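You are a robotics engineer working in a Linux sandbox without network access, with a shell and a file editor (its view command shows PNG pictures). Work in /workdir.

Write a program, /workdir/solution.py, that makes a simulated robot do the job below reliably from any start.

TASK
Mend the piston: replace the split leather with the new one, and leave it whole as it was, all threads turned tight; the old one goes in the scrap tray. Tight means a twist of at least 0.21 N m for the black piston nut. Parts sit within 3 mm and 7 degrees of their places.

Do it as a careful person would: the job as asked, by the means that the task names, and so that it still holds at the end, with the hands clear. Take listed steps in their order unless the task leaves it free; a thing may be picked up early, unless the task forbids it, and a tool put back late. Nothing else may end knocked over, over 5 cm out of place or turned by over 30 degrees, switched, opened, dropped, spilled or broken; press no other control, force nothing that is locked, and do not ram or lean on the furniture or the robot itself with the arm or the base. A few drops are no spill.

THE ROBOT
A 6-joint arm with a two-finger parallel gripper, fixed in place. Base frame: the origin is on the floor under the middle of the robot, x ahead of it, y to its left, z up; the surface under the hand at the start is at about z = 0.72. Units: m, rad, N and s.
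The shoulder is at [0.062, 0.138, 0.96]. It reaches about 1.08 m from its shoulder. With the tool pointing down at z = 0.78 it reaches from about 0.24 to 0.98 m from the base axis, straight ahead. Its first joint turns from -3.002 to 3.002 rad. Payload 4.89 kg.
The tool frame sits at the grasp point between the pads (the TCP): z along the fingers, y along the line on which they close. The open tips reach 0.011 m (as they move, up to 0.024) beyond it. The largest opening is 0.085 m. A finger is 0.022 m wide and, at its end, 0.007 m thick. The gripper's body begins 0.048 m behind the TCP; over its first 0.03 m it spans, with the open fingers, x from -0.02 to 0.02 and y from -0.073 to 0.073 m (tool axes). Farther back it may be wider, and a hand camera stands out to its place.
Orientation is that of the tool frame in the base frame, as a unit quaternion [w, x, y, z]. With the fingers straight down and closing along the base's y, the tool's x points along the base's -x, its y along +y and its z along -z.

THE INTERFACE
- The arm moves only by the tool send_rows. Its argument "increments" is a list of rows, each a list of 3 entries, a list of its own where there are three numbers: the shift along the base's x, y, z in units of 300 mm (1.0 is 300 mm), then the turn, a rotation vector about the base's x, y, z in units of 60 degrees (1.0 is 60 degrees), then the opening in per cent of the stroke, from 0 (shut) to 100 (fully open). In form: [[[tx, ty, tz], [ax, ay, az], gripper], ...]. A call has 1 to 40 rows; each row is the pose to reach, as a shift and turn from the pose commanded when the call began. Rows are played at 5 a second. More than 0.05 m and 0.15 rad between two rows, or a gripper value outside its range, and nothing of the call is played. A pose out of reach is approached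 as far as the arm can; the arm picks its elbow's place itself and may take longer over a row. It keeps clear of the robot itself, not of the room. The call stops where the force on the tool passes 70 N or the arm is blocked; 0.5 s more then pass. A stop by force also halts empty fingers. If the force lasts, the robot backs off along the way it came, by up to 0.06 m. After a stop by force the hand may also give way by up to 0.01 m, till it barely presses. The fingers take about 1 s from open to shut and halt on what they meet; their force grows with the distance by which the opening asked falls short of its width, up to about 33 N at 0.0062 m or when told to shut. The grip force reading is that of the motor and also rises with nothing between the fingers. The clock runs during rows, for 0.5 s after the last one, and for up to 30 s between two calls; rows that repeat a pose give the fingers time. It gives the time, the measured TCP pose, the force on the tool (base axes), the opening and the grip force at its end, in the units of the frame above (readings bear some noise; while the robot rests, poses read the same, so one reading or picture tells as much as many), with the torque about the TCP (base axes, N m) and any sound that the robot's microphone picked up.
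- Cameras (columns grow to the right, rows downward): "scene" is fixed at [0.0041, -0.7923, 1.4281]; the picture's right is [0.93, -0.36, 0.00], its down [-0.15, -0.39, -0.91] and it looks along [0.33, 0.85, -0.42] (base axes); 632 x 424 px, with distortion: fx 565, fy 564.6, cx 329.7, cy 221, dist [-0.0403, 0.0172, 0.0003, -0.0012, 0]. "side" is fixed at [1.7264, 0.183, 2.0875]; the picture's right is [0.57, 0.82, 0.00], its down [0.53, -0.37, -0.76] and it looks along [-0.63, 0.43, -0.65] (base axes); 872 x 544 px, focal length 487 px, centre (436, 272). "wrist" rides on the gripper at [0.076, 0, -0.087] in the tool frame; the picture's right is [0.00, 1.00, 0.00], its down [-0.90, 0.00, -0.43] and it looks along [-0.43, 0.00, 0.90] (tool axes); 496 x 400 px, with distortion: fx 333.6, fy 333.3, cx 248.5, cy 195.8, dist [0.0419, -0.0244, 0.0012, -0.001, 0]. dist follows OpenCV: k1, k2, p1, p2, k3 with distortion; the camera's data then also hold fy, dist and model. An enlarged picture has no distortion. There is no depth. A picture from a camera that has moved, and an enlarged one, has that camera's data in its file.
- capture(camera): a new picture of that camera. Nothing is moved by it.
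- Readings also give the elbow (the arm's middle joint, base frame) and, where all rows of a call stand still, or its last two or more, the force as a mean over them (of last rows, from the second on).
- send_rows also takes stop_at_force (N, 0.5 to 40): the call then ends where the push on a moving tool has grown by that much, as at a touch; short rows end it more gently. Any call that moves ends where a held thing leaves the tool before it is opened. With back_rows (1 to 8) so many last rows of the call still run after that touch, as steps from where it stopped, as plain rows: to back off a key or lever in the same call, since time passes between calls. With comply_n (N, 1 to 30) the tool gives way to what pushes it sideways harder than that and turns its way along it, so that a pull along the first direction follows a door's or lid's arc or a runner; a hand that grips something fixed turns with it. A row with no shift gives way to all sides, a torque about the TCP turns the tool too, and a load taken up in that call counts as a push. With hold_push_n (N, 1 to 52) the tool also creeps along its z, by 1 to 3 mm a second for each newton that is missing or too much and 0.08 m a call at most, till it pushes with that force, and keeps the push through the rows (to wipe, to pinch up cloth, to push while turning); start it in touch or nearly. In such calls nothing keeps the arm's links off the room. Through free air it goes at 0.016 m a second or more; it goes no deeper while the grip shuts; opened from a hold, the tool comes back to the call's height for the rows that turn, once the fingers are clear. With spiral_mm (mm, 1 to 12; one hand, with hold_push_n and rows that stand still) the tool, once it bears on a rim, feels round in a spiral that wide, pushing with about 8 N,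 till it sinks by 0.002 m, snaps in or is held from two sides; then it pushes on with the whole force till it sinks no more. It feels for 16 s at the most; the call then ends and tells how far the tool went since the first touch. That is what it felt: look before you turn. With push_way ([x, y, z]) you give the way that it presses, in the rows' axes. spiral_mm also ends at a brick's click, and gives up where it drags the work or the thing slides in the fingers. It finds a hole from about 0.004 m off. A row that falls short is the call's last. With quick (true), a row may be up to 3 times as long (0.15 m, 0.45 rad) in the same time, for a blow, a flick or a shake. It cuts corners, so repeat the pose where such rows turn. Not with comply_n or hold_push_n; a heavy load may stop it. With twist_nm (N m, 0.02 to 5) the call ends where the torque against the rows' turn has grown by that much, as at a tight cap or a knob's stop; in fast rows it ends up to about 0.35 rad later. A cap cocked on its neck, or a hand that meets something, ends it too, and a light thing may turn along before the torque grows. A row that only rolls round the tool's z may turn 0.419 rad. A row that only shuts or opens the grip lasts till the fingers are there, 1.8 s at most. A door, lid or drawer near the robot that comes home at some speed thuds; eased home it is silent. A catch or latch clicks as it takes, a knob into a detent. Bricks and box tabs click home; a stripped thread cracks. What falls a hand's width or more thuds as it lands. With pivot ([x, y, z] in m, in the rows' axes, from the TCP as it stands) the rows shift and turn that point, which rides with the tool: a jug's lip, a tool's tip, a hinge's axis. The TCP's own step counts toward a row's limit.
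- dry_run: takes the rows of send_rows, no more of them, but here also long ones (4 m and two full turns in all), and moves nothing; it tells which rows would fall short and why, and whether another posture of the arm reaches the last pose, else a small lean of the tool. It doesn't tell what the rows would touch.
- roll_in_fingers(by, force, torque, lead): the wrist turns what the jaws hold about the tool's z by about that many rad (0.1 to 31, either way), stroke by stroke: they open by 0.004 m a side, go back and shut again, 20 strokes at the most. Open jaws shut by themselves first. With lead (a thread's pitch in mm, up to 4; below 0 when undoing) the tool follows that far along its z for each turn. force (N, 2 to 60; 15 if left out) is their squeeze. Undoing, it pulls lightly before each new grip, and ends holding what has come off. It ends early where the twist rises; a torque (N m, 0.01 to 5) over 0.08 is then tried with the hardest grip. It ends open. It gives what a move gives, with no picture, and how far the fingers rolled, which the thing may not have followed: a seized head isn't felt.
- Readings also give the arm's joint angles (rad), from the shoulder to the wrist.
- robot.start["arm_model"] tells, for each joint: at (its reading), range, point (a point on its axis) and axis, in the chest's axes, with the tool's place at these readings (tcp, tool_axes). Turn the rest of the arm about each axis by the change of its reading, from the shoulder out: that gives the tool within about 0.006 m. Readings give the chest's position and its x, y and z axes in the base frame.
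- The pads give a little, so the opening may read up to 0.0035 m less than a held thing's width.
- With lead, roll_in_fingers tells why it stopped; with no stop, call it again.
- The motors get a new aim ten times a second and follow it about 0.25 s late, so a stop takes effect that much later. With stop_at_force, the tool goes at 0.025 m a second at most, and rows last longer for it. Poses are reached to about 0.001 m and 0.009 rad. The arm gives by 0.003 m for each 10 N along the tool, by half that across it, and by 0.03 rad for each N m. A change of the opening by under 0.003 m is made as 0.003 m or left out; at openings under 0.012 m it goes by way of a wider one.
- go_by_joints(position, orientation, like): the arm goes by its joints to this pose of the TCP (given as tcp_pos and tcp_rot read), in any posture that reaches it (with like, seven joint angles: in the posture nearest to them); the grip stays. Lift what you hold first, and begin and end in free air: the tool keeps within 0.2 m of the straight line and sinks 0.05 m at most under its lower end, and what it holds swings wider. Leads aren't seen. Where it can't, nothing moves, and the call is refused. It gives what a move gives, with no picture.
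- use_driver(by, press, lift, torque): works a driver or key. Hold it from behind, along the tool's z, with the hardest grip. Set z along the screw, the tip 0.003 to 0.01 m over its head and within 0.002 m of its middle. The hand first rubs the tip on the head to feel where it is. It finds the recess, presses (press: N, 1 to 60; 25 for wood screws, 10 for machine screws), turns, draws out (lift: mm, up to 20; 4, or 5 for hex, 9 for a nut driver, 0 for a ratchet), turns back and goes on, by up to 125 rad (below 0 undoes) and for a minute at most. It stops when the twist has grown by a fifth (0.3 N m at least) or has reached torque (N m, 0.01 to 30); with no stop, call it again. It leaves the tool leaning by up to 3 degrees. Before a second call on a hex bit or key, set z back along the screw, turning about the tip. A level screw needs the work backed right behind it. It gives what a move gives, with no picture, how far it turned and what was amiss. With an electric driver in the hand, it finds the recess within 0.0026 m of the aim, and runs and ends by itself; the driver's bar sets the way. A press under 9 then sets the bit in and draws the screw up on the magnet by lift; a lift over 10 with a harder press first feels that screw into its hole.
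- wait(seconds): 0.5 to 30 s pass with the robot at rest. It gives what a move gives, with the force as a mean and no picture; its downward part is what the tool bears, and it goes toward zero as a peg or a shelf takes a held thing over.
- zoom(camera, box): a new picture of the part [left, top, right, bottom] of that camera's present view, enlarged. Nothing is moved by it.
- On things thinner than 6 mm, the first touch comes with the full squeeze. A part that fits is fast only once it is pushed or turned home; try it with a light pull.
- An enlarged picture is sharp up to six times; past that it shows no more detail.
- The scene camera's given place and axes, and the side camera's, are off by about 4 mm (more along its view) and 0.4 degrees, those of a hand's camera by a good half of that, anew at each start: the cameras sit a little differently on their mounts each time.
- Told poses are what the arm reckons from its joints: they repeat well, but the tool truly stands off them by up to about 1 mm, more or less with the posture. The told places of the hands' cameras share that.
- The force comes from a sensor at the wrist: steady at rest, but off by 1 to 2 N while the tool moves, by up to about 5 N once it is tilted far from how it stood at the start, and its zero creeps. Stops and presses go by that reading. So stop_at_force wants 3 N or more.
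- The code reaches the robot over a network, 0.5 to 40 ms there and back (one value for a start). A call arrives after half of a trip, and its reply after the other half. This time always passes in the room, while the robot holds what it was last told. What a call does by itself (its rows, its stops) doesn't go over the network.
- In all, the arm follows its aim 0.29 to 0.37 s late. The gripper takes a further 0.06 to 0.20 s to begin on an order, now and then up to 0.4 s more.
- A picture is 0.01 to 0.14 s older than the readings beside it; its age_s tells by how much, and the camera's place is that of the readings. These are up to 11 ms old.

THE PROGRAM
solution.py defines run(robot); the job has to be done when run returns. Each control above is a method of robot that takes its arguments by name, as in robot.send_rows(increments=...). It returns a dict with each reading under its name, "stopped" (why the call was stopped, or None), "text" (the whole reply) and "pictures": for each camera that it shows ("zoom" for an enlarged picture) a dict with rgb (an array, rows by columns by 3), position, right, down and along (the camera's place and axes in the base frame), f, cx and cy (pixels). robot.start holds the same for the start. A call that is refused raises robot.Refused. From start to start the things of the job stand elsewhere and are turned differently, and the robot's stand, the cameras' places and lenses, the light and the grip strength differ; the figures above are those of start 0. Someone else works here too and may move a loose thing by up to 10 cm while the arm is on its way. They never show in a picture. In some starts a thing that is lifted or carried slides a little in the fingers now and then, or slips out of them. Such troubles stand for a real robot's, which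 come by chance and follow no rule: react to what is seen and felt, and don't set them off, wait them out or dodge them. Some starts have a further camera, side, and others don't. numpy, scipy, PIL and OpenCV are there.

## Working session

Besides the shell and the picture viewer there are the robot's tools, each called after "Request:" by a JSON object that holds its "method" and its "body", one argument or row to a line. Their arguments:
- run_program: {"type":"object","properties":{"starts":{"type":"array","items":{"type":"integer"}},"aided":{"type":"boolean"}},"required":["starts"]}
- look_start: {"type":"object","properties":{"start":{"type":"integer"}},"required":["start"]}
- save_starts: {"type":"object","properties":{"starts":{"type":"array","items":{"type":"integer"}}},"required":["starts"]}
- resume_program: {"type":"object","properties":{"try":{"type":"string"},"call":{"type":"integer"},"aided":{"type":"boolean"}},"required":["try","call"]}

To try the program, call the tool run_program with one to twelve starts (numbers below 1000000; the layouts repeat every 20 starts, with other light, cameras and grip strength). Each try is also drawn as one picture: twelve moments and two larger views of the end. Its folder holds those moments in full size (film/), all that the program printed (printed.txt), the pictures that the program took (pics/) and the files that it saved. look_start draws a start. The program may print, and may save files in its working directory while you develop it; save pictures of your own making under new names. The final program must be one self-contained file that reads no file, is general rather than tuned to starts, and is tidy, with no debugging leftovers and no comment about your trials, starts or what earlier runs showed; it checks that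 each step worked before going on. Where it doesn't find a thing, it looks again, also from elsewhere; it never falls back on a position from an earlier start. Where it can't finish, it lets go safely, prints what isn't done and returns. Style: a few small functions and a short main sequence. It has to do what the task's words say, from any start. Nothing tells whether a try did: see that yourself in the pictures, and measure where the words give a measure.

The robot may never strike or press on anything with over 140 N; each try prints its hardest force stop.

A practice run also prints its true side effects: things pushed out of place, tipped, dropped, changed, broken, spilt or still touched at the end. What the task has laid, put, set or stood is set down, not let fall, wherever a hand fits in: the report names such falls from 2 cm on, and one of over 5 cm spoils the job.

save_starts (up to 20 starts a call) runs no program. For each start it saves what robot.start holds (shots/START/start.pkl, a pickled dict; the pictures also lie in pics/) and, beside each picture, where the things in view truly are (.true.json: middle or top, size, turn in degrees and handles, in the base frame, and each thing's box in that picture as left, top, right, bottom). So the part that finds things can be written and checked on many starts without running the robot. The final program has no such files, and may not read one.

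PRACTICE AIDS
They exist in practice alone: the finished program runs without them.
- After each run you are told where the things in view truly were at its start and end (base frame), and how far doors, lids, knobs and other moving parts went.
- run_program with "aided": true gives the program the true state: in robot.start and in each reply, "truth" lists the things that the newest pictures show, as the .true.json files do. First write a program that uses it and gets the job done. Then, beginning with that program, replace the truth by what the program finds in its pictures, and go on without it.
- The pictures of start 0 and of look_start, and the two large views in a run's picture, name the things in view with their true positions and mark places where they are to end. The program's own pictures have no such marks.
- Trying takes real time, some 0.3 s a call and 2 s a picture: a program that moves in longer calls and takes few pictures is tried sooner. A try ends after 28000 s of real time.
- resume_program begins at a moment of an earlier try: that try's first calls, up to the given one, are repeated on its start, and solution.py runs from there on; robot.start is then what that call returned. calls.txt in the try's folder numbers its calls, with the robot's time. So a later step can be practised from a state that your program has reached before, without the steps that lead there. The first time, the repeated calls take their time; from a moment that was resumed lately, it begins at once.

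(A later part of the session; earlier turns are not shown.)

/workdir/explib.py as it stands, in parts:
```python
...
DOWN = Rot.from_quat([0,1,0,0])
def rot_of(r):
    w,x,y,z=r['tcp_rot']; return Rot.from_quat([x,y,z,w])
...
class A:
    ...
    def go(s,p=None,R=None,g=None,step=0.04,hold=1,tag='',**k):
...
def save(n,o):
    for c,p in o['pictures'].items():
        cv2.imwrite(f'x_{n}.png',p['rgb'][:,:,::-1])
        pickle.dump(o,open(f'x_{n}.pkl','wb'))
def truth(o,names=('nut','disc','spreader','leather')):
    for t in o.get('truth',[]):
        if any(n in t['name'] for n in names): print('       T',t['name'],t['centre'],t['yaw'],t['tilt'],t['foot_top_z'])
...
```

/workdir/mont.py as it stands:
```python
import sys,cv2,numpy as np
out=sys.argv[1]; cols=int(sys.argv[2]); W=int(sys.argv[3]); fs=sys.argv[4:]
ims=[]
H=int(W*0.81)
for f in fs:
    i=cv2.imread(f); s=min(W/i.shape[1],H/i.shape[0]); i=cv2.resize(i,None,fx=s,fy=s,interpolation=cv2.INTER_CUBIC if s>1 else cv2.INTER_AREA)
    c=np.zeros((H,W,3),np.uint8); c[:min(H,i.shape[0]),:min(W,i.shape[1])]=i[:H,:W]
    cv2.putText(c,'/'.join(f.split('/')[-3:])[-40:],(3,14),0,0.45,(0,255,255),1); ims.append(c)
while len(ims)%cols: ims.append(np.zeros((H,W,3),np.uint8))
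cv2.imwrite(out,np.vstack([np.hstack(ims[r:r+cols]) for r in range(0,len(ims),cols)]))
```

View /tmp/m.png

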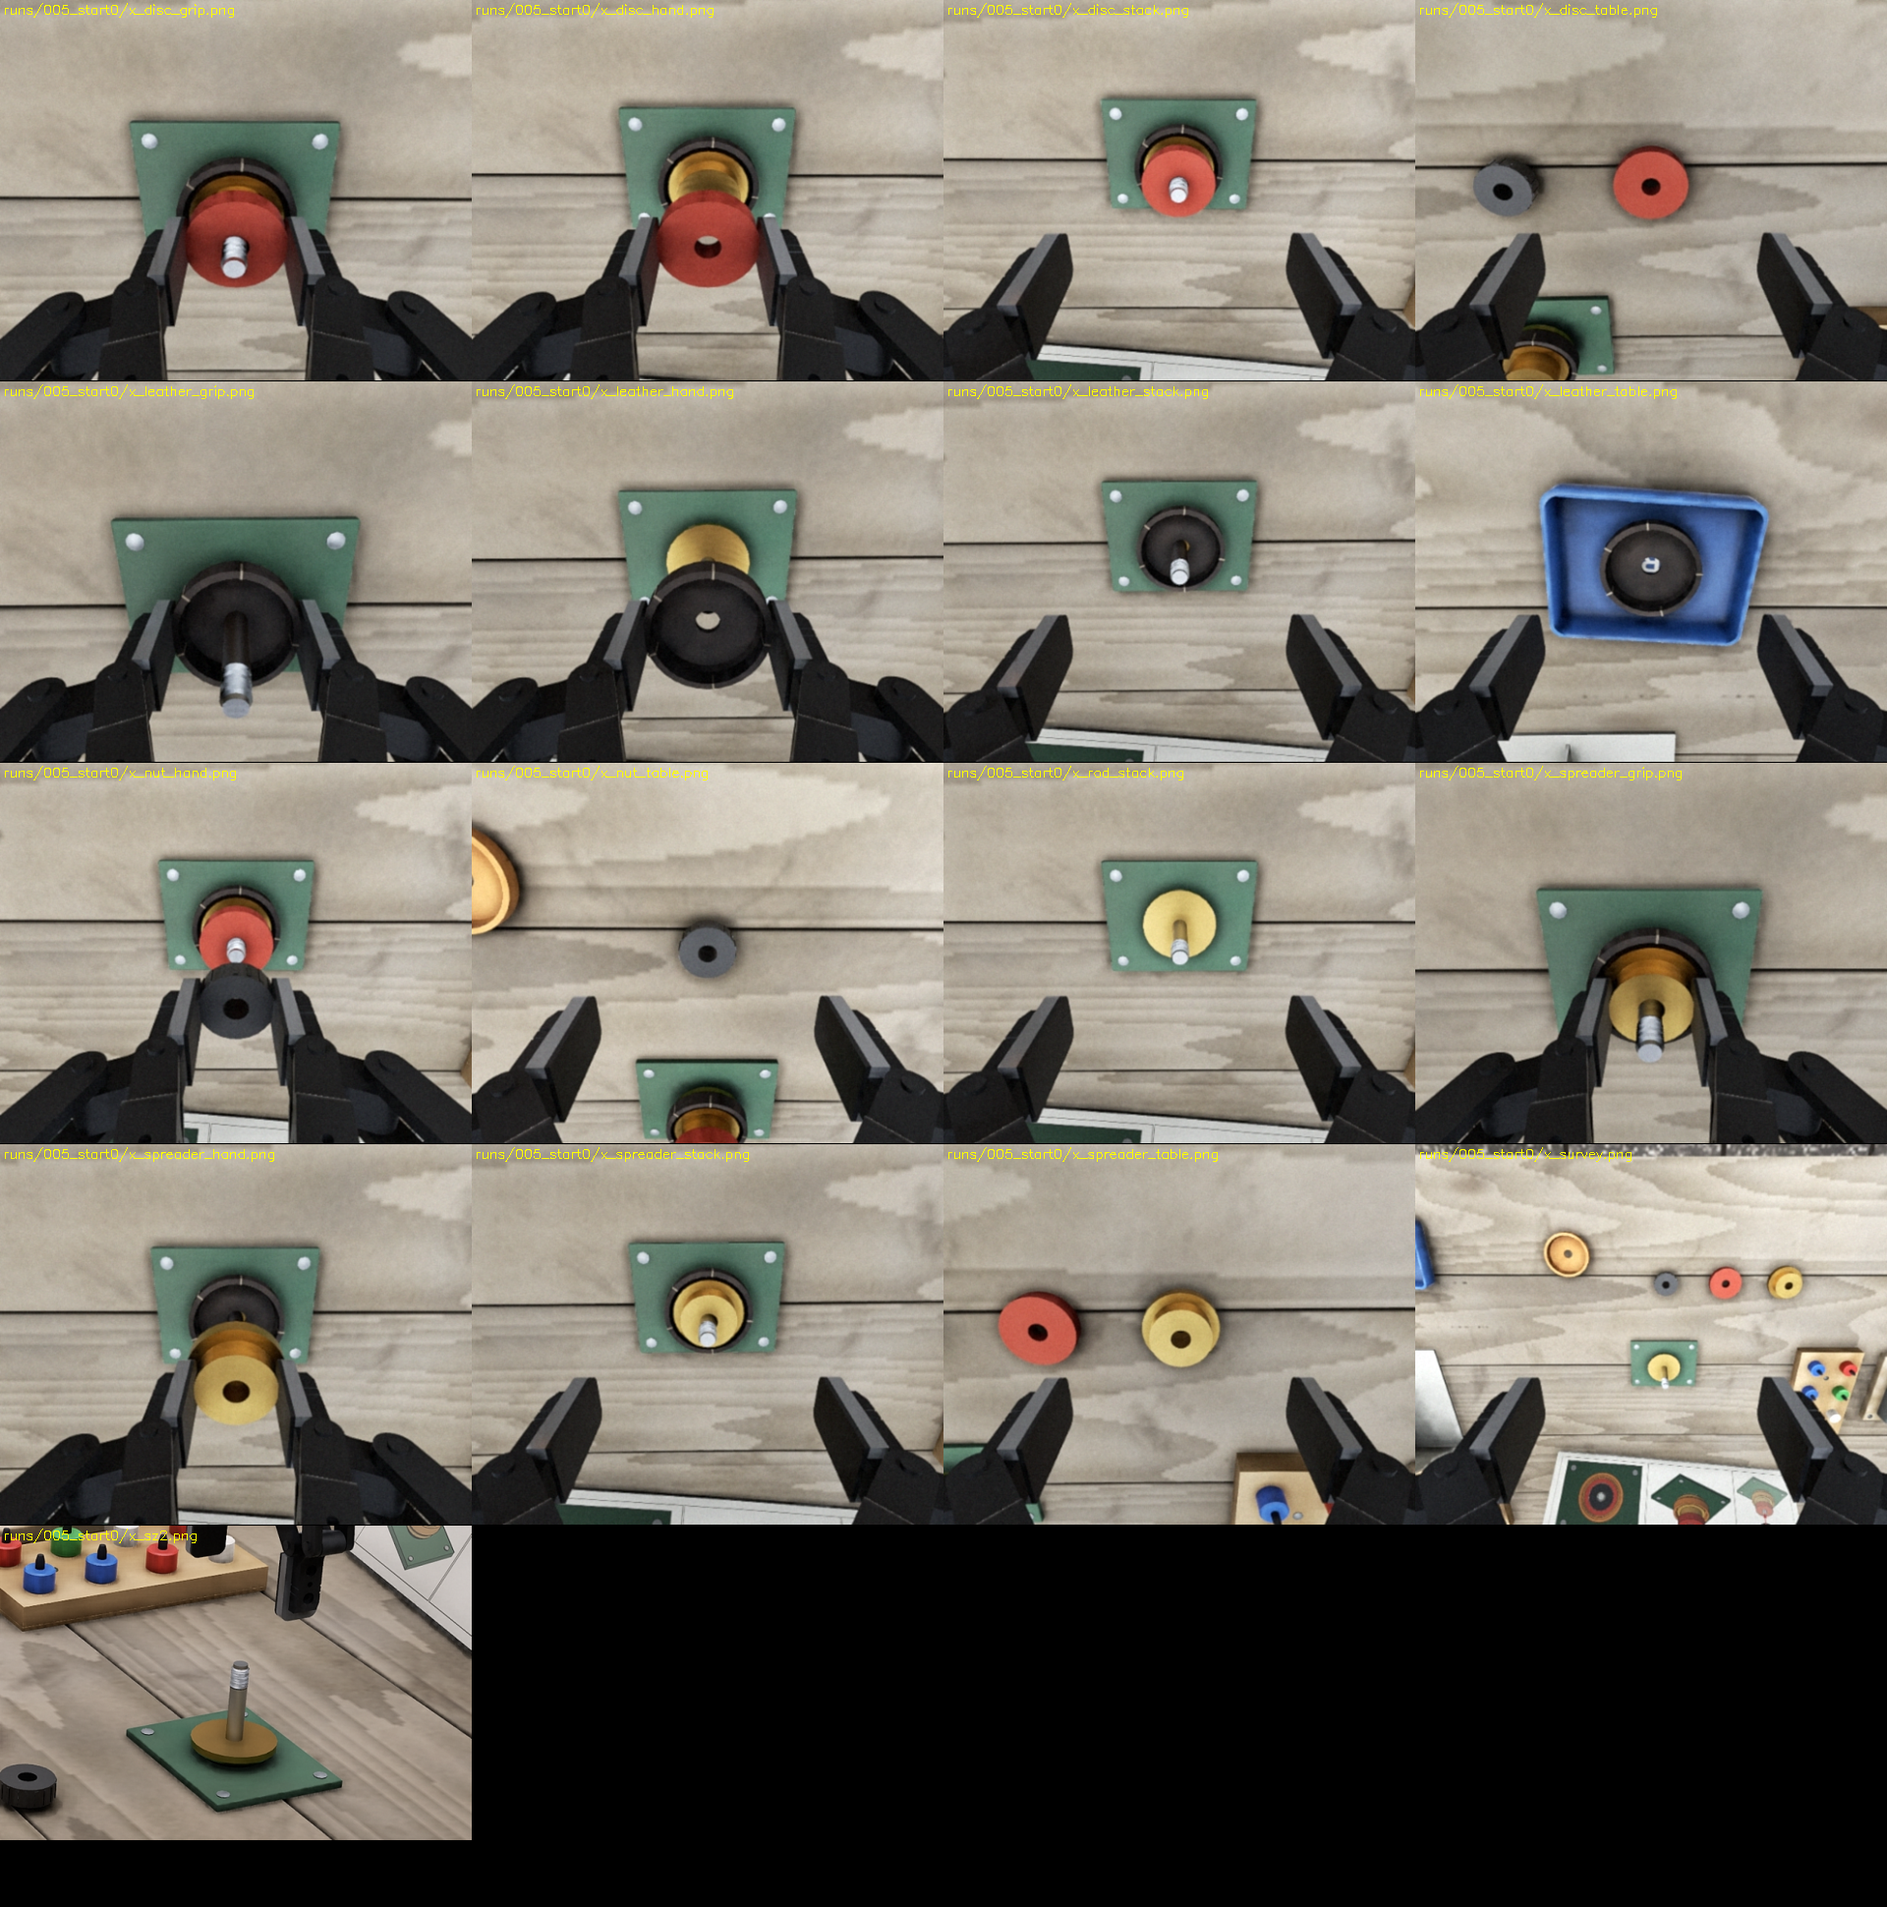

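```bash
cd /workdir; cat explib.py > solution.py; cat >> solution.py <<'EOF'
def reach(w): return float(np.interp(w,[0.009,0.0304,0.0424,0.0564,0.0684,0.0852],[0.0241,0.0232,0.0218,0.0192,0.0165,0.0106]))
def run(robot):
    a=A(robot); a.g=100
    P=np.array([0.78,0.37,0.0])
    def pic(n):
        c=robot.capture(camera='wrist'); save(n,c); truth(c,[n.split('_')[0]])
    for n,xy,w,tip,foot,g in (('new',(0.612,0.242),0.056,0.0015,0.735,0.053),('spreader',(0.65,0.53),0.034,0.0105,0.738,0),('disc',(0.65,0.45),0.042,0.0015,0.758,0),('nut',(0.65,0.37),0.031,0.002,0.768,0)):
        a.go([*xy,0.84],DOWN,g=100); a.go([*xy,0.80]); pic(n+'_table')
        a.go([*xy,0.77],g=(w+0.012)/0.00085)
        z=0.72+tip+reach(w)
        a.go([*xy,z],step=0.004,stop_at_force=6)
        a.go(g=g/0.00085,hold=3)
        a.go([*xy,z+0.07]); a.go(P+[0,0,z+0.07]); pic(n+'_hand')
        for off in (0.003,0.002,0.0014,0.0007,0):
            a.go(P+[off,0,z+0.064],DOWN)
            o=a.go(P+[off,0,z+0.052],step=0.002,stop_at_force=4,tag=f'OFF {off} foot0 {z-0.72:.4f}')
            if not o['stopped'] : break
            if n=='nut': pic(n+f'_off{off}')
            if off: a.go(a.p+[0,0,0.005])
        if n=='nut': break
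        a.go(P+[0,0,z+0.052]); 
        a.go(P+[0,0,z+foot-0.72-0.005],step=0.003,stop_at_force=4,tag='seat')
        a.go(g=(w+0.012)/0.00085,hold=2)
        a.go(P+[0,0,0.84]); a.go(g=100); pic(n+'_stack')
    pic('nut_on')
EOF
```

```text
(no output)
```

Request:
{"method": "resume_program", "body": {
  "try": "005_start0",
  "call": 139,
  "aided": true
}}

```text
start 0: the program ran to its end; ended at 547 s after 89 calls; force stops 0; side effects: pp nut is still touched; picture: runs/006_start0/film.png
truly, at the start (base frame, m): new leather middle [0.612, 0.242, 0.726], turned 106.0 degrees; brass spreader middle [0.78, 0.37, 0.748], turned -90.0 degrees; red valve disc middle [0.78, 0.37, 0.763], turned -90.0 degrees; black piston nut middle [0.78, 0.37, 0.775], turned -90.0 degrees; split leather middle [0.78, 0.37, 0.741], turned -90.0 degrees; scrap top [0.609, 0.011, 0.724], turned -94.0 degrees; scrap tray middle [0.609, 0.011, 0.731], turned -94.0 degrees
truly, at the end (base frame, m): new leather middle [0.78, 0.37, 0.741], turned 103.0 degrees; brass spreader middle [0.7, 0.468, 0.73], turned -91.0 degrees; red valve disc middle [0.78, 0.369, 0.743], turned -90.0 degrees; black piston nut middle [0.782, 0.37, 0.789], turned -105.0 degrees; split leather middle [0.609, 0.007, 0.73], turned -87.0 degrees; scrap top [0.609, 0.01, 0.724], turned -94.0 degrees; blue dripper middle [0.774, 0.592, 0.743], turned -90.0 degrees; blue dripper middle [0.818, 0.592, 0.743], turned -90.0 degrees; red dripper middle [0.862, 0.592, 0.743], turned -90.0 degrees; red dripper middle [0.774, 0.638, 0.743], turned -90.0 degrees; green dripper middle [0.818, 0.638, 0.743], turned -90.0 degrees; white stopper middle [0.862, 0.638, 0.739], turned -90.0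 degrees; pump piston leaflet middle [1.079, 0.385, 0.853], turned -97.0 degrees; red dripper middle [0.906, 0.638, 0.743], turned -90.0 degrees; scrap tray middle [0.609, 0.01, 0.731], turned -94.0 degrees; short wall middle [1.065, 0.066, 0.771], turned 180.0 degrees
-1.2] M [0.07, -0.08, -0.02] op 0.03 gf 32.7 stop None
 go[0.7814 0.37   0.8091] t 538.3 [0.7818, 0.3701, 0.8085] [0.002 0.006 0.004] F [0.1, -0.8, -0.9] M [0.14, 0.03, -0.02] op 0.03 gf 32.7 stop None
OFF 0.0014 foot0 0.0251 go[0.7814 0.37   0.7971] t 539.7 [0.7816, 0.3702, 0.8069] [0.002 0.006 0.004] F [-0.4, -0.3, -0.4] M [0.08, -0.06, -0.02] op 0.03 gf 33.0 stop stopped in row 4: the force on the tool changed by as much as was asked; the commanded pose now lies on the row's line, as far along as the tool got
     > stopped in row 4: the force on the tool changed by as much as was asked; the commanded pose now lies on the row's line, as far along as the tool got
       T black piston nut [0.782, 0.371, 0.788] -104.0 1 [0.781, 0.796]
 go[0.7816 0.3702 0.8119] t 540.8 [0.7816, 0.3701, 0.8117] [0.002 0.006 0.004] F [-0.5, -0.2, -1.0] M [0.05, -0.06, -0.02] op 0.03 gf 33.3 stop None
 go[0.7807 0.37   0.8091] t 541.8 [0.7803, 0.3698, 0.8086] [-0.002 -0.004  0.004] F [-0.2, -0.4, -0.8] M [0.09, 0.0, 0.0] op 0.03 gf 32.4 stop None
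OFF 0.0007 foot0 0.0251 go[0.7807 0.37   0.7971] t 543.3 [0.7798, 0.3697, 0.8028] [-0.004 -0.002  0.004] F [-0.7, -0.1, -0.2] M [0.06, -0.03, 0.01] op 0.03 gf 32.2 stop stopped in row 5: the force on the tool changed by as much as was asked; the commanded pose now lies on the row's line, as far along as the tool got
     > stopped in row 5: the force on the tool changed by as much as was asked; the commanded pose now lies on the row's line, as far along as the tool got
       T black piston nut [0.78, 0.37, 0.784] -104.0 0 [0.777, 0.792]
 go[0.7798 0.3697 0.8078] t 544.4 [0.7809, 0.3689, 0.8077] [-0.002 -0.004  0.004] F [-0.4, -0.6, -1.1] M [0.11, -0.04, -0.02] op 0.03 gf 32.9 stop None
 go[0.78   0.37   0.8091] t 545.5 [0.7813, 0.3702, 0.8089] [-0.002 -0.004 -0.006] F [-0.3, -0.4, -1.5] M [0.09, -0.02, -0.02] op 0.03 gf 33.0 stop None
OFF 0 foot0 0.0251 go[0.78   0.37   0.7971] t 546.8 [0.7814, 0.37, 0.8066] [-0.002 -0.004 -0.006] F [-0.1, -0.5, -0.2] M [0.1, -0.03, -0.01] op 0.03 gf 32.7 stop stopped in row 4: the force on the tool changed by as much as was asked; the commanded pose now lies on the row's line, as far along as the tool got
     > stopped in row 4: the force on the tool changed by as much as was asked; the commanded pose now lies on the row's line, as far along as the tool got
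       T black piston nut [0.782, 0.37, 0.789] -105.0 0 [0.781, 0.796]
       T black piston nut [0.782, 0.37, 0.789] -105.0 0 [0.781, 0.796]
```

```bash
cd /workdir; D=$(ls -d runs/* | tail -1); grep -v "mean force\|> stopped in row" $D/printed.txt | grep -E "OFF|seat|T |gf [1-9][0-9]|>" | cut -c1-190; tail -2 $D/calls.txt;  python3 mont.py /tmp/m.png 5 380 $D/x_*.png
```

```text
       T new leather [0.612, 0.242, 0.726] 106.0 0 [0.72, 0.732]
       T new leather [0.779, 0.371, 0.796] 105.0 0 [0.79, 0.802]
OFF 0.003 foot0 0.0208 go[0.783  0.37   0.7928] t 455.4 [0.7826, 0.3697, 0.7941] [-0.004 -0.002 -0.006] F [-0.4, -0.7, 1.5] M [-0.02, -0.05, -0.01] op 0.0536 gf 2.2 stop None
seat go[0.78   0.37   0.7508] t 460.4 [0.7801, 0.3702, 0.7511] [-0.002  0.    -0.006] F [-0.2, 0.1, 0.8] M [0.05, -0.04, 0.0] op 0.0536 gf 1.6 stop None
       T new leather [0.781, 0.371, 0.741] 105.0 0 [0.735, 0.747]
       T brass spreader [0.7, 0.468, 0.73] -91.0 0 [0.72, 0.74]
 go[0.65   0.53   0.7533] t 473.1 [0.65, 0.5298, 0.7534] [-0.002  0.    -0.006] F [-0.2, -0.3, -0.6] M [0.07, -0.01, 0.0] op 0.0 gf 25.6 stop None
 go[0.65   0.53   0.8233] t 474.4 [0.65, 0.5301, 0.8233] [-0.002  0.    -0.006] F [-0.2, -0.5, -0.9] M [0.1, -0.02, -0.03] op 0.0 gf 25.8 stop None
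 go[0.78   0.37   0.8233] t 476.4 [0.7799, 0.3698, 0.8235] [-0.002  0.    -0.006] F [-0.4, -0.4, -0.8] M [0.07, -0.04, -0.03] op 0.0 gf 25.8 stop None
       T brass spreader [0.7, 0.468, 0.73] -91.0 0 [0.72, 0.74]
 go[0.783  0.37   0.8173] t 477.5 [0.7828, 0.3702, 0.8177] [-0.002  0.    -0.006] F [-0.3, -0.3, -0.8] M [0.05, -0.03, -0.02] op 0.0 gf 25.5 stop None
OFF 0.003 foot0 0.0333 go[0.783  0.37   0.8053] t 479.8 [0.7829, 0.3701, 0.8055] [-0.002  0.    -0.006] F [-0.7, -0.5, -0.4] M [0.09, -0.07, -0.03] op 0.0 gf 25.4 stop None
 go[0.78   0.37   0.8053] t 480.8 [0.7797, 0.3704, 0.8058] [-0.002 -0.002 -0.006] F [-0.4, -0.2, -0.3] M [0.06, -0.04, -0.02] op 0.0 gf 25.4 stop None
seat go[0.78   0.37   0.7663] t 481.8 [0.7798, 0.3703, 0.8045] [-0.002  0.    -0.006] F [0.0, -0.3, 0.2] M [0.08, -0.05, -0.02] op 0.0 gf 25.6 stop stopped in row 3: the force on the tool ch
       T brass spreader [0.7, 0.468, 0.73] -91.0 0 [0.72, 0.74]
       T red valve disc [0.65, 0.451, 0.725] -90.0 0 [0.72, 0.73]
 go[0.65   0.45   0.7433] t 494.6 [0.6506, 0.4497, 0.7442] [ 0.    -0.002  0.004] F [-1.7, -0.1, 3.7] M [0.01, -0.06, -0.02] op 0.0379 gf 32.5 stop None
 go[0.65   0.45   0.8133] t 496.4 [0.6504, 0.4498, 0.8134] [ 0.002 -0.002  0.004] F [-0.6, -0.8, -0.8] M [0.14, -0.08, -0.01] op 0.0379 gf 30.4 stop None
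 go[0.78   0.37   0.8133] t 498.1 [0.7808, 0.3696, 0.8133] [ 0.002 -0.002  0.004] F [-0.5, -0.1, -0.9] M [0.03, -0.07, -0.03] op 0.0379 gf 30.4 stop None
       T red valve disc [0.78, 0.37, 0.794] -90.0 0 [0.789, 0.799]
 go[0.783  0.37   0.8073] t 499.2 [0.783, 0.3702, 0.807] [ 0.002 -0.002  0.004] F [-0.6, -0.3, -0.9] M [0.07, -0.06, -0.03] op 0.0379 gf 30.5 stop None
OFF 0.003 foot0 0.0233 go[0.783  0.37   0.7953] t 500.5 [0.7833, 0.3702, 0.8051] [ 0.002 -0.002  0.004] F [-0.4, -0.4, 0.1] M [0.11, -0.09, -0.02] op 0.0379 gf 31.3 stop stopped in row 4: th
 go[0.7833 0.3702 0.8101] t 501.6 [0.7829, 0.3701, 0.8102] [ 0.002 -0.002  0.004] F [-0.9, -0.3, -0.8] M [0.07, -0.11, -0.04] op 0.0379 gf 30.4 stop None
 go[0.782  0.37   0.8073] t 502.6 [0.7818, 0.3694, 0.8069] [ 0.002 -0.002  0.004] F [-0.1, -0.1, -1.2] M [0.03, -0.02, -0.03] op 0.0379 gf 30.6 stop None
OFF 0.002 foot0 0.0233 go[0.782  0.37   0.7953] t 504.1 [0.7818, 0.3692, 0.8042] [ 0.002 -0.002  0.004] F [-0.7, -0.2, -1.1] M [0.06, -0.09, -0.03] op 0.0379 gf 30.9 stop stopped in row 5: t
 go[0.7818 0.3692 0.8092] t 505.1 [0.7818, 0.3693, 0.8094] [ 0.002 -0.002  0.004] F [-0.4, -0.2, -1.0] M [0.07, -0.04, -0.03] op 0.0379 gf 30.7 stop None
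 go[0.7814 0.37   0.8073] t 506.2 [0.782, 0.3706, 0.807] [-0.008  0.002 -0.006] F [-0.2, -0.5, -0.8] M [0.11, -0.03, -0.04] op 0.0379 gf 31.0 stop None
OFF 0.0014 foot0 0.0233 go[0.7814 0.37   0.7953] t 507.7 [0.782, 0.3704, 0.805] [-0.008  0.002 -0.006] F [-0.1, -0.6, 0.2] M [0.09, -0.01, -0.01] op 0.0379 gf 30.8 stop stopped in row 5: the
 go[0.782  0.3704 0.81  ] t 508.7 [0.7818, 0.3702, 0.81] [-0.008  0.002 -0.006] F [-0.3, -0.7, -1.4] M [0.12, -0.03, -0.02] op 0.0379 gf 30.1 stop None
 go[0.7807 0.37   0.8073] t 509.8 [0.7807, 0.3699, 0.8075] [0.004 0.002 0.   ] F [-0.5, -0.4, -0.8] M [0.1, -0.04, 0.01] op 0.0379 gf 30.2 stop None
OFF 0.0007 foot0 0.0233 go[0.7807 0.37   0.7953] t 512.0 [0.7805, 0.3697, 0.7955] [0.006 0.004 0.002] F [-0.2, -0.3, -0.5] M [0.06, -0.02, -0.01] op 0.042 gf 32.4 stop None
 go[0.78   0.37   0.7953] t 513.1 [0.7801, 0.3698, 0.7954] [0.004 0.002 0.002] F [1.8, -1.4, -0.9] M [0.04, -0.1, 0.01] op 0.042 gf 33.0 stop None
seat go[0.78   0.37   0.7763] t 514.3 [0.7802, 0.3701, 0.793] [ 0.004 -0.002  0.002] F [0.7, -0.8, -1.3] M [0.1, -0.04, -0.02] op 0.042 gf 32.9 stop stopped in row 3: the force on the tool c
       T red valve disc [0.78, 0.369, 0.743] -90.0 0 [0.738, 0.748]
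       T black piston nut [0.65, 0.37, 0.727] -104.0 0 [0.72, 0.735]
 go[0.65   0.37   0.7451] t 527.2 [0.65, 0.3698, 0.7459] [-0.004  0.     0.002] F [-0.6, -0.3, -0.7] M [0.08, -0.07, -0.01] op 0.03 gf 32.9 stop None
 go[0.65   0.37   0.8151] t 528.5 [0.6491, 0.3702, 0.816] [0.002 0.006 0.002] F [-0.3, -0.3, -1.2] M [0.06, -0.04, -0.03] op 0.03 gf 32.5 stop None
 go[0.78   0.37   0.8151] t 530.1 [0.7793, 0.3697, 0.8159] [0.002 0.006 0.002] F [-0.6, -0.1, -0.9] M [0.02, -0.06, 0.0] op 0.03 gf 32.6 stop None
       T black piston nut [0.78, 0.37, 0.798] -104.0 0 [0.79, 0.805]
 go[0.783  0.37   0.8091] t 531.2 [0.7826, 0.37, 0.8099] [0.002 0.006 0.002] F [-0.7, -0.5, -0.3] M [0.09, -0.07, -0.02] op 0.03 gf 32.0 stop None
OFF 0.003 foot0 0.0251 go[0.783  0.37   0.7971] t 532.7 [0.7826, 0.37, 0.8067] [0.002 0.006 0.002] F [-0.2, -0.1, -0.1] M [0.04, -0.04, -0.02] op 0.03 gf 32.8 stop stopped in row 4: the forc
       T black piston nut [0.783, 0.37, 0.789] -104.0 0 [0.781, 0.796]
 go[0.7826 0.37   0.8117] t 533.8 [0.7824, 0.3699, 0.8118] [0.002 0.006 0.002] F [-0.2, -0.3, -1.0] M [0.09, -0.01, -0.03] op 0.03 gf 33.0 stop None
 go[0.782  0.37   0.8091] t 534.8 [0.7815, 0.3704, 0.8093] [-0.002 -0.004 -0.008] F [-0.3, -0.6, -0.9] M [0.11, -0.04, -0.01] op 0.03 gf 32.2 stop None
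OFF 0.002 foot0 0.0251 go[0.782  0.37   0.7971] t 536.2 [0.7815, 0.3701, 0.8069] [-0.002 -0.004 -0.008] F [-0.4, -0.2, -0.1] M [0.06, -0.06, -0.01] op 0.03 gf 33.2 stop stopped in row 4: the
       T black piston nut [0.782, 0.371, 0.789] -105.0 0 [0.781, 0.796]
 go[0.7815 0.3701 0.8119] t 537.3 [0.7814, 0.3704, 0.8117] [-0.002 -0.004 -0.008] F [-0.6, -0.5, -1.2] M [0.07, -0.08, -0.02] op 0.03 gf 32.7 stop None
 go[0.7814 0.37   0.8091] t 538.3 [0.7818, 0.3701, 0.8085] [0.002 0.006 0.004] F [0.1, -0.8, -0.9] M [0.14, 0.03, -0.02] op 0.03 gf 32.7 stop None
OFF 0.0014 foot0 0.0251 go[0.7814 0.37   0.7971] t 539.7 [0.7816, 0.3702, 0.8069] [0.002 0.006 0.004] F [-0.4, -0.3, -0.4] M [0.08, -0.06, -0.02] op 0.03 gf 33.0 stop stopped in row 4: the f
       T black piston nut [0.782, 0.371, 0.788] -104.0 1 [0.781, 0.796]
 go[0.7816 0.3702 0.8119] t 540.8 [0.7816, 0.3701, 0.8117] [0.002 0.006 0.004] F [-0.5, -0.2, -1.0] M [0.05, -0.06, -0.02] op 0.03 gf 33.3 stop None
 go[0.7807 0.37   0.8091] t 541.8 [0.7803, 0.3698, 0.8086] [-0.002 -0.004  0.004] F [-0.2, -0.4, -0.8] M [0.09, 0.0, 0.0] op 0.03 gf 32.4 stop None
OFF 0.0007 foot0 0.0251 go[0.7807 0.37   0.7971] t 543.3 [0.7798, 0.3697, 0.8028] [-0.004 -0.002  0.004] F [-0.7, -0.1, -0.2] M [0.06, -0.03, 0.01] op 0.03 gf 32.2 stop stopped in row 5: the
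       T black piston nut [0.78, 0.37, 0.784] -104.0 0 [0.777, 0.792]
 go[0.7798 0.3697 0.8078] t 544.4 [0.7809, 0.3689, 0.8077] [-0.002 -0.004  0.004] F [-0.4, -0.6, -1.1] M [0.11, -0.04, -0.02] op 0.03 gf 32.9 stop None
 go[0.78   0.37   0.8091] t 545.5 [0.7813, 0.3702, 0.8089] [-0.002 -0.004 -0.006] F [-0.3, -0.4, -1.5] M [0.09, -0.02, -0.02] op 0.03 gf 33.0 stop None
OFF 0 foot0 0.0251 go[0.78   0.37   0.7971] t 546.8 [0.7814, 0.37, 0.8066] [-0.002 -0.004 -0.006] F [-0.1, -0.5, -0.2] M [0.1, -0.03, -0.01] op 0.03 gf 32.7 stop stopped in row 4: the force 
       T black piston nut [0.782, 0.37, 0.789] -105.0 0 [0.781, 0.796]
       T black piston nut [0.782, 0.37, 0.789] -105.0 0 [0.781, 0.796]
227 546.8 s capture
228 546.9 s capture
```

View /tmp/m.png

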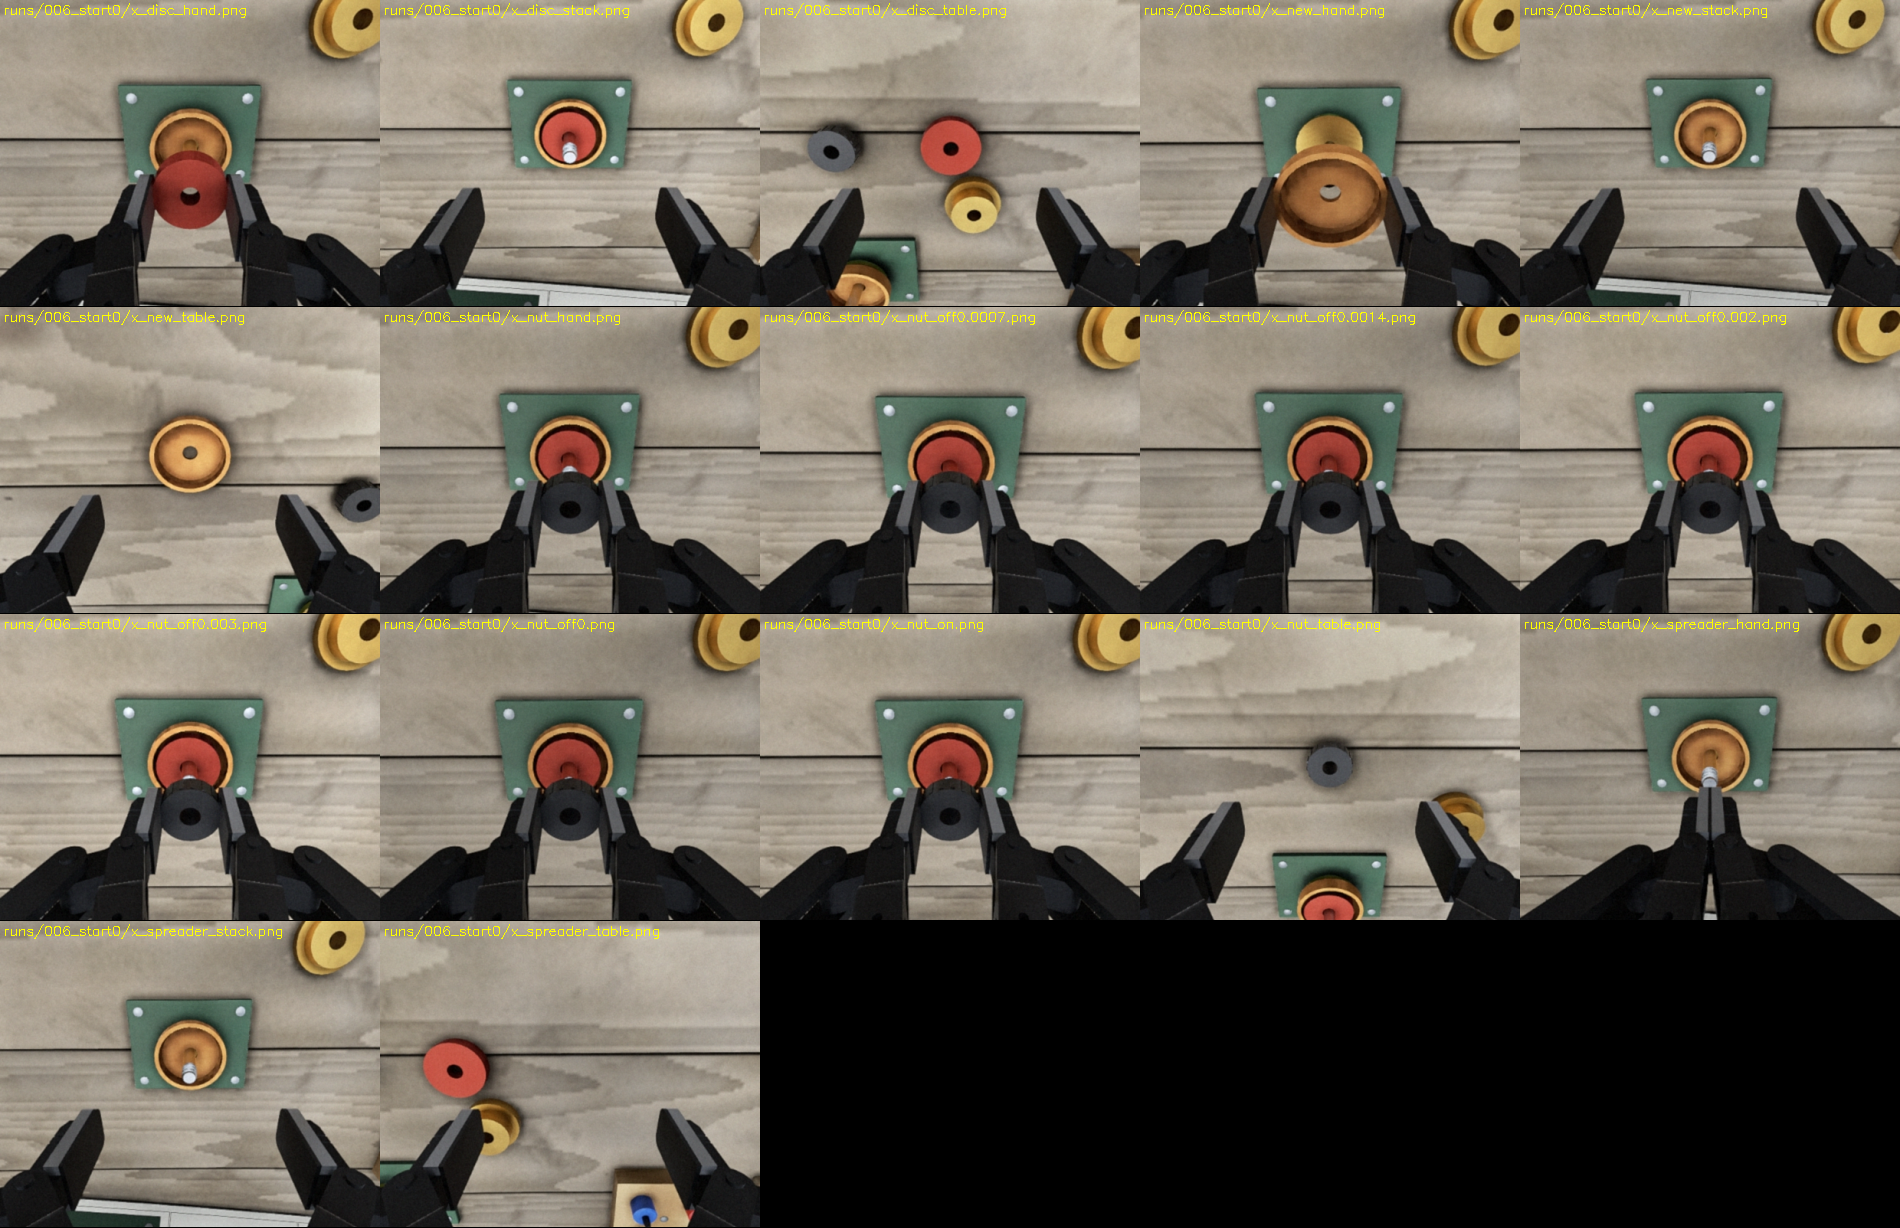

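```bash
cd /workdir; cat explib.py > solution.py; cat >> solution.py <<'EOF'
import io,contextlib
def run(robot):
    a=A(robot); a.g=100
    log=[]
    def go(p,**k):
        with contextlib.redirect_stdout(io.StringIO()): o=a.go(p,DOWN,**k)
        log.append([*p,*o['tcp_pos'],*(rot_of(o)*DOWN.inv()).as_rotvec(),*o['joint angles']])
    P=np.array([0.78,0.37,0.83])
    go(P); go(P)
    for ax in range(3):
        for i in list(range(1,13))+list(range(11,-1,-1)):
            d=np.zeros(3); d[ax]=i*0.00025; go(P+d,hold=0)
    for i in range(10):
        go(P+[0,0,0.005]); go(P)
    for i in range(6):
        go(P+[0.02,0,0.0]); go(P)
    np.save('log.npy',np.array(log))
EOF
```

```text
(no output)
```

Request:
{"method": "run_program", "body": {
  "starts": [0],
  "aided": true
}}

```text
start 0: the program ran to its end; ended at 100 s after 106 calls; force stops 0; side effects: none; picture: runs/007_start0/film.png
truly, at the start (base frame, m): new leather middle [0.612, 0.242, 0.726], turned 106.0 degrees; brass spreader middle [0.78, 0.37, 0.748], turned -90.0 degrees; red valve disc middle [0.78, 0.37, 0.763], turned -90.0 degrees; black piston nut middle [0.78, 0.37, 0.775], turned -90.0 degrees; split leather middle [0.78, 0.37, 0.741], turned -90.0 degrees; scrap top [0.609, 0.011, 0.724], turned -94.0 degrees; scrap tray middle [0.609, 0.011, 0.731], turned -94.0 degrees
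truly, at the end (base frame, m): new leather middle [0.612, 0.242, 0.726], turned 106.0 degrees; brass spreader middle [0.78, 0.37, 0.748], turned -90.0 degrees; red valve disc middle [0.78, 0.37, 0.763], turned -90.0 degrees; black piston nut middle [0.78, 0.37, 0.775], turned -90.0 degrees; split leather middle [0.78, 0.37, 0.741], turned -90.0 degrees; scrap top [0.609, 0.011, 0.724], turned -94.0 degrees; blue dripper middle [0.774, 0.592, 0.743], turned -90.0 degrees; blue dripper middle [0.818, 0.592, 0.743], turned -90.0 degrees; red dripper middle [0.862, 0.592, 0.743], turned -90.0 degrees; red dripper middle [0.774, 0.638, 0.743], turned -90.0 degrees; green dripper middle [0.818, 0.638, 0.743], turned -90.0 degrees; pump piston leaflet middle [1.079, 0.385, 0.853], turned -97.0 degrees; white stopper middle [0.862, 0.638, 0.739], turned -90.0 degrees; red dripper middle [0.906, 0.638, 0.743], turned -90.0 degrees; scrap tray middle [0.609, 0.011, 0.731], turned -94.0 degrees; short wall middle [1.065, 0.066, 0.771], turned 180.0 degrees
```

```bash
cd /workdir; D=$(ls -d runs/* | tail -1); python3 -c "
import numpy as np
np.set_printoptions(suppress=True,linewidth=200)
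L=np.load('$D/log.npy');P=np.array([0.78,0.37,0.83])
for l in L: print(*['%5.2f'%v for v in (l[:3]-P)*1000],'|',*['%4.1f'%v for v in (l[3:6]-P)*1000],'|',*['%d'%round(v) for v in l[6:9]*1000],'|',*['%d'%round(v) for v in np.delete((l[9:]-L[0,9:])*1000,2)])
"
```

```text
 0.00  0.00  0.00 | -0.3 -0.1 -0.5 | 0 2 0 | 0 0 0 0 0 0
 0.00  0.00  0.00 | -0.3 -0.4 -0.2 | 0 0 0 | -2 -2 0 0 0 0
 0.25  0.00  0.00 | -0.3 -0.4 -0.2 | 0 0 0 | -2 -2 0 0 0 0
 0.50  0.00  0.00 | -0.1  0.6 -0.4 | 0 0 0 | 0 0 -4 -2 0 0
 0.75  0.00  0.00 |  0.0  0.4 -0.3 | 0 0 0 | 0 0 -4 -2 0 0
 1.00  0.00  0.00 |  1.3 -0.2 -0.3 | 0 0 0 | -2 2 -7 -3 0 0
 1.25  0.00  0.00 |  1.2 -0.2 -0.3 | 0 0 0 | -2 2 -6 -3 0 0
 1.50  0.00  0.00 |  1.2 -0.2 -0.3 | 0 0 0 | -2 2 -6 -3 0 0
 1.75  0.00  0.00 |  1.2 -0.2 -0.3 | 0 0 0 | -2 2 -6 -3 0 0
 2.00  0.00  0.00 |  1.2 -0.2 -0.3 | 0 0 0 | -2 2 -6 -3 0 0
 2.25  0.00  0.00 |  2.0 -0.6 -0.1 | 0 0 0 | -2 4 -9 -5 0 -2
 2.50  0.00  0.00 |  1.9 -0.5 -0.1 | 0 0 0 | -2 4 -9 -5 0 -2
 2.75  0.00  0.00 |  2.0 -0.5 -0.1 | 0 0 0 | -2 4 -9 -5 0 -2
 3.00  0.00  0.00 |  1.9 -0.5 -0.1 | 0 0 0 | -2 4 -9 -5 0 -2
 2.75  0.00  0.00 |  1.9 -0.5 -0.1 | 0 0 0 | -2 4 -9 -5 0 -2
 2.50  0.00  0.00 |  2.0 -0.5 -0.1 | 0 0 0 | -2 4 -9 -5 0 -2
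 2.25  0.00  0.00 |  2.0 -0.5 -0.1 | 0 0 0 | -2 4 -9 -5 0 -2
 2.00  0.00  0.00 |  1.9 -0.5 -0.1 | 0 0 0 | -2 4 -9 -5 0 -2
 1.75  0.00  0.00 |  2.0 -0.5 -0.1 | 0 0 0 | -2 4 -9 -5 0 -2
 1.50  0.00  0.00 |  1.1  0.0 -0.1 | 0 0 0 | -2 2 -6 -3 0 0
 1.25  0.00  0.00 |  1.1 -0.1 -0.1 | 0 0 0 | -2 2 -7 -3 0 0
 1.00  0.00  0.00 |  1.1 -0.1 -0.1 | 0 0 0 | -2 2 -7 -3 0 0
 0.75  0.00  0.00 |  1.1 -0.1 -0.1 | 0 0 0 | -2 2 -7 -3 0 0
 0.50  0.00  0.00 |  0.3  0.3 -0.2 | 0 0 0 | 0 0 -4 -2 0 0
 0.25  0.00  0.00 |  0.3  0.2 -0.2 | 0 0 0 | 0 0 -4 -2 0 0
 0.00  0.00  0.00 |  0.3  0.2 -0.2 | 0 0 0 | 0 0 -4 -2 0 0
 0.00  0.25  0.00 |  0.3  0.2 -0.2 | 0 0 0 | 0 0 -4 -2 0 0
 0.00  0.50  0.00 |  0.3  0.2 -0.2 | 0 0 0 | 0 0 -4 -2 0 0
 0.00  0.75  0.00 |  0.3  0.2 -0.2 | 0 0 0 | 0 0 -4 -2 0 0
 0.00  1.00  0.00 |  0.3  0.2 -0.2 | 0 0 0 | 0 0 -4 -2 0 0
 0.00  1.25  0.00 | -0.1  1.2  0.1 | 0 0 0 | 2 0 -4 -2 0 2
 0.00  1.50  0.00 | -0.1  1.2  0.2 | 0 0 0 | 2 0 -4 -2 0 2
 0.00  1.75  0.00 | -0.1  1.2  0.1 | 0 0 0 | 2 0 -4 -2 0 2
 0.00  2.00  0.00 |  0.0  2.4  0.1 | 0 0 0 | 2 2 -7 -3 0 3
 0.00  2.25  0.00 |  0.0  2.3  0.0 | 0 0 0 | 2 2 -7 -3 0 3
 0.00  2.50  0.00 |  0.0  2.3  0.0 | 0 0 0 | 2 2 -7 -3 0 3
 0.00  2.75  0.00 |  0.0  2.3  0.0 | 0 0 0 | 2 2 -7 -3 0 3
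 0.00  3.00  0.00 |  0.1  2.4  0.1 | 0 0 0 | 2 2 -7 -3 0 3
 0.00  2.75  0.00 |  0.1  2.4  0.1 | 0 0 0 | 2 2 -7 -3 0 3
 0.00  2.50  0.00 |  0.0  2.6 -0.1 | 0 0 0 | 2 2 -7 -3 0 3
 0.00  2.25  0.00 |  0.0  2.6 -0.1 | 0 0 0 | 2 2 -7 -3 0 3
 0.00  2.00  0.00 |  0.0  2.6 -0.1 | 0 0 0 | 2 2 -7 -3 0 3
 0.00  1.75  0.00 | -0.3  1.5  0.0 | 0 0 0 | 2 0 -4 -2 0 2
 0.00  1.50  0.00 | -0.4  1.6  0.0 | 0 0 0 | 2 0 -4 -2 0 2
 0.00  1.25  0.00 | -0.4  1.6  0.0 | 0 0 0 | 2 0 -4 -2 0 2
 0.00  1.00  0.00 | -0.4  1.6  0.0 | 0 0 0 | 2 0 -4 -2 0 2
 0.00  0.75  0.00 |  0.2  0.1  0.0 | 0 0 0 | 0 0 -4 -2 0 0
 0.00  0.50  0.00 |  0.2  0.2  0.0 | 0 0 0 | 0 0 -4 -2 0 0
 0.00  0.25  0.00 |  0.2  0.2  0.0 | 0 0 0 | 0 0 -4 -2 0 0
 0.00  0.00  0.00 |  0.2  0.2  0.0 | 0 0 0 | 0 0 -4 -2 0 0
 0.00  0.00  0.25 |  0.2  0.2  0.0 | 0 0 0 | 0 0 -4 -2 0 0
 0.00  0.00  0.50 |  0.2  0.2  0.0 | 0 0 0 | 0 0 -4 -2 0 0
 0.00  0.00  0.75 |  0.1  0.4  0.9 | 0 0 0 | 0 0 -4 -3 0 0
 0.00  0.00  1.00 |  0.1  0.4  0.9 | 0 0 0 | 0 0 -4 -3 0 0
 0.00  0.00  1.25 |  0.1  0.4  0.9 | 0 0 0 | 0 0 -4 -3 0 0
 0.00  0.00  1.50 |  0.1  0.4  0.9 | 0 0 0 | 0 0 -4 -3 0 0
 0.00  0.00  1.75 |  0.2  0.3  1.8 | 0 0 0 | 0 -2 -6 -5 0 0
 0.00  0.00  2.00 |  0.2  0.3  1.8 | 0 0 0 | 0 -2 -6 -5 0 0
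 0.00  0.00  2.25 |  0.2  0.3  1.8 | 0 0 0 | 0 -2 -6 -5 0 0
 0.00  0.00  2.50 |  0.2  0.3  1.8 | 0 0 0 | 0 -2 -6 -5 0 0
 0.00  0.00  2.75 |  0.2  0.3  1.8 | 0 0 0 | 0 -2 -6 -5 0 0
 0.00  0.00  3.00 |  0.1  0.3  2.9 | 0 0 0 | 0 -3 -6 -7 0 0
 0.00  0.00  2.75 |  0.1  0.3  2.9 | 0 0 0 | 0 -3 -6 -7 0 0
 0.00  0.00  2.50 |  0.1  0.4  1.8 | 0 0 0 | 0 -2 -6 -5 0 0
 0.00  0.00  2.25 |  0.1  0.4  1.9 | 0 0 0 | 0 -2 -6 -5 0 0
 0.00  0.00  2.00 |  0.1  0.4  1.9 | 0 0 0 | 0 -2 -6 -5 0 0
 0.00  0.00  1.75 |  0.1  0.4  1.9 | 0 0 0 | 0 -2 -6 -5 0 0
 0.00  0.00  1.50 |  0.1  0.4  1.9 | 0 0 0 | 0 -2 -6 -5 0 0
 0.00  0.00  1.25 |  0.1  0.3  0.9 | 0 0 0 | 0 0 -4 -3 0 0
 0.00  0.00  1.00 |  0.1  0.3  1.0 | 0 0 0 | 0 0 -4 -3 0 0
 0.00  0.00  0.75 |  0.1  0.3  1.0 | 0 0 0 | 0 0 -4 -3 0 0
 0.00  0.00  0.50 |  0.1  0.3  1.0 | 0 0 0 | 0 0 -4 -3 0 0
 0.00  0.00  0.25 |  0.3  0.4 -0.1 | 0 0 0 | 0 0 -4 -2 0 0
 0.00  0.00  0.00 |  0.2  0.4  0.0 | 0 0 0 | 0 0 -4 -2 0 0
 0.00  0.00  5.00 |  0.2  0.6  5.2 | 0 0 0 | 0 -5 -7 -10 0 0
 0.00  0.00  0.00 |  0.3  0.2 -0.1 | 0 0 0 | 0 0 -4 -2 0 0
 0.00  0.00  5.00 |  0.1  0.2  5.5 | 0 0 0 | 0 -5 -7 -10 0 0
 0.00  0.00  0.00 |  0.1  0.2  0.1 | 0 0 0 | 0 0 -4 -2 0 0
 0.00  0.00  5.00 |  0.3  0.1  5.3 | 0 0 0 | 0 -5 -7 -10 0 0
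 0.00  0.00  0.00 |  0.2  0.0  0.1 | 0 0 0 | 0 0 -4 -2 0 0
 0.00  0.00  5.00 |  0.2  0.1  5.1 | 0 0 0 | 0 -5 -7 -10 0 0
 0.00  0.00  0.00 |  0.2  0.3  0.3 | 0 0 0 | 0 0 -4 -2 0 0
 0.00  0.00  5.00 |  0.2  0.0  5.5 | 0 0 0 | 0 -5 -7 -10 0 0
 0.00  0.00  0.00 |  0.1  0.1  0.4 | 0 0 0 | 0 0 -4 -2 0 0
 0.00  0.00  5.00 |  0.0  0.3  4.9 | 0 0 0 | 0 -5 -6 -10 0 0
 0.00  0.00  0.00 |  0.3  0.2 -0.5 | 0 0 0 | 0 0 -2 0 0 0
 0.00  0.00  5.00 |  0.1  0.2  4.7 | 0 0 0 | 0 -5 -7 -10 0 0
 0.00  0.00  0.00 |  0.3  0.2 -0.4 | 0 0 0 | 0 0 -2 0 0 0
 0.00  0.00  5.00 | -0.1  0.2  4.5 | 0 0 0 | 0 -5 -7 -10 0 0
 0.00  0.00  0.00 |  0.2  0.3  0.4 | 0 0 0 | 0 0 -4 -2 0 0
 0.00  0.00  5.00 |  0.2  0.2  5.3 | 0 0 0 | 0 -5 -7 -10 0 0
 0.00  0.00  0.00 |  0.3  0.0  0.0 | 0 0 0 | 0 0 -4 -2 0 0
 0.00  0.00  5.00 |  0.3  0.1  5.4 | 0 0 0 | 0 -5 -7 -10 0 0
 0.00  0.00  0.00 |  0.2  0.0  0.2 | 0 0 0 | 0 0 -4 -2 0 0
20.00  0.00  0.00 | 19.9 -0.4  0.2 | 0 2 0 | -9 45 -93 -45 0 -9
 0.00  0.00  0.00 | -0.3  0.2  0.0 | 0 0 0 | 0 -2 0 0 0 0
20.00  0.00  0.00 | 19.5 -0.5  0.2 | 0 2 0 | -9 45 -91 -45 0 -9
 0.00  0.00  0.00 |  0.1 -0.1 -0.1 | 0 0 0 | 0 0 -2 0 0 0
20.00  0.00  0.00 | 19.7 -0.4 -0.5 | 0 2 0 | -9 45 -91 -44 0 -7
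 0.00  0.00  0.00 | -0.4  0.0  0.0 | 0 0 0 | 0 -2 0 2 0 0
20.00  0.00  0.00 | 19.8 -0.2  0.3 | 0 2 0 | -9 45 -93 -45 0 -7
 0.00  0.00  0.00 | -0.3 -0.5  0.0 | 0 0 0 | -2 -2 0 2 0 0
20.00  0.00  0.00 | 19.7 -0.2  0.0 | 0 2 0 | -9 45 -91 -45 0 -7
 0.00  0.00  0.00 | -0.6 -0.3 -0.1 | 0 0 0 | 0 -2 1 2 0 0
20.00  0.00  0.00 | 19.6  0.1 -0.1 | 0 2 0 | -7 47 -93 -45 0 -7
 0.00  0.00  0.00 | -0.3 -0.2 -0.4 | 0 0 0 | 0 -2 1 2 0 0
```

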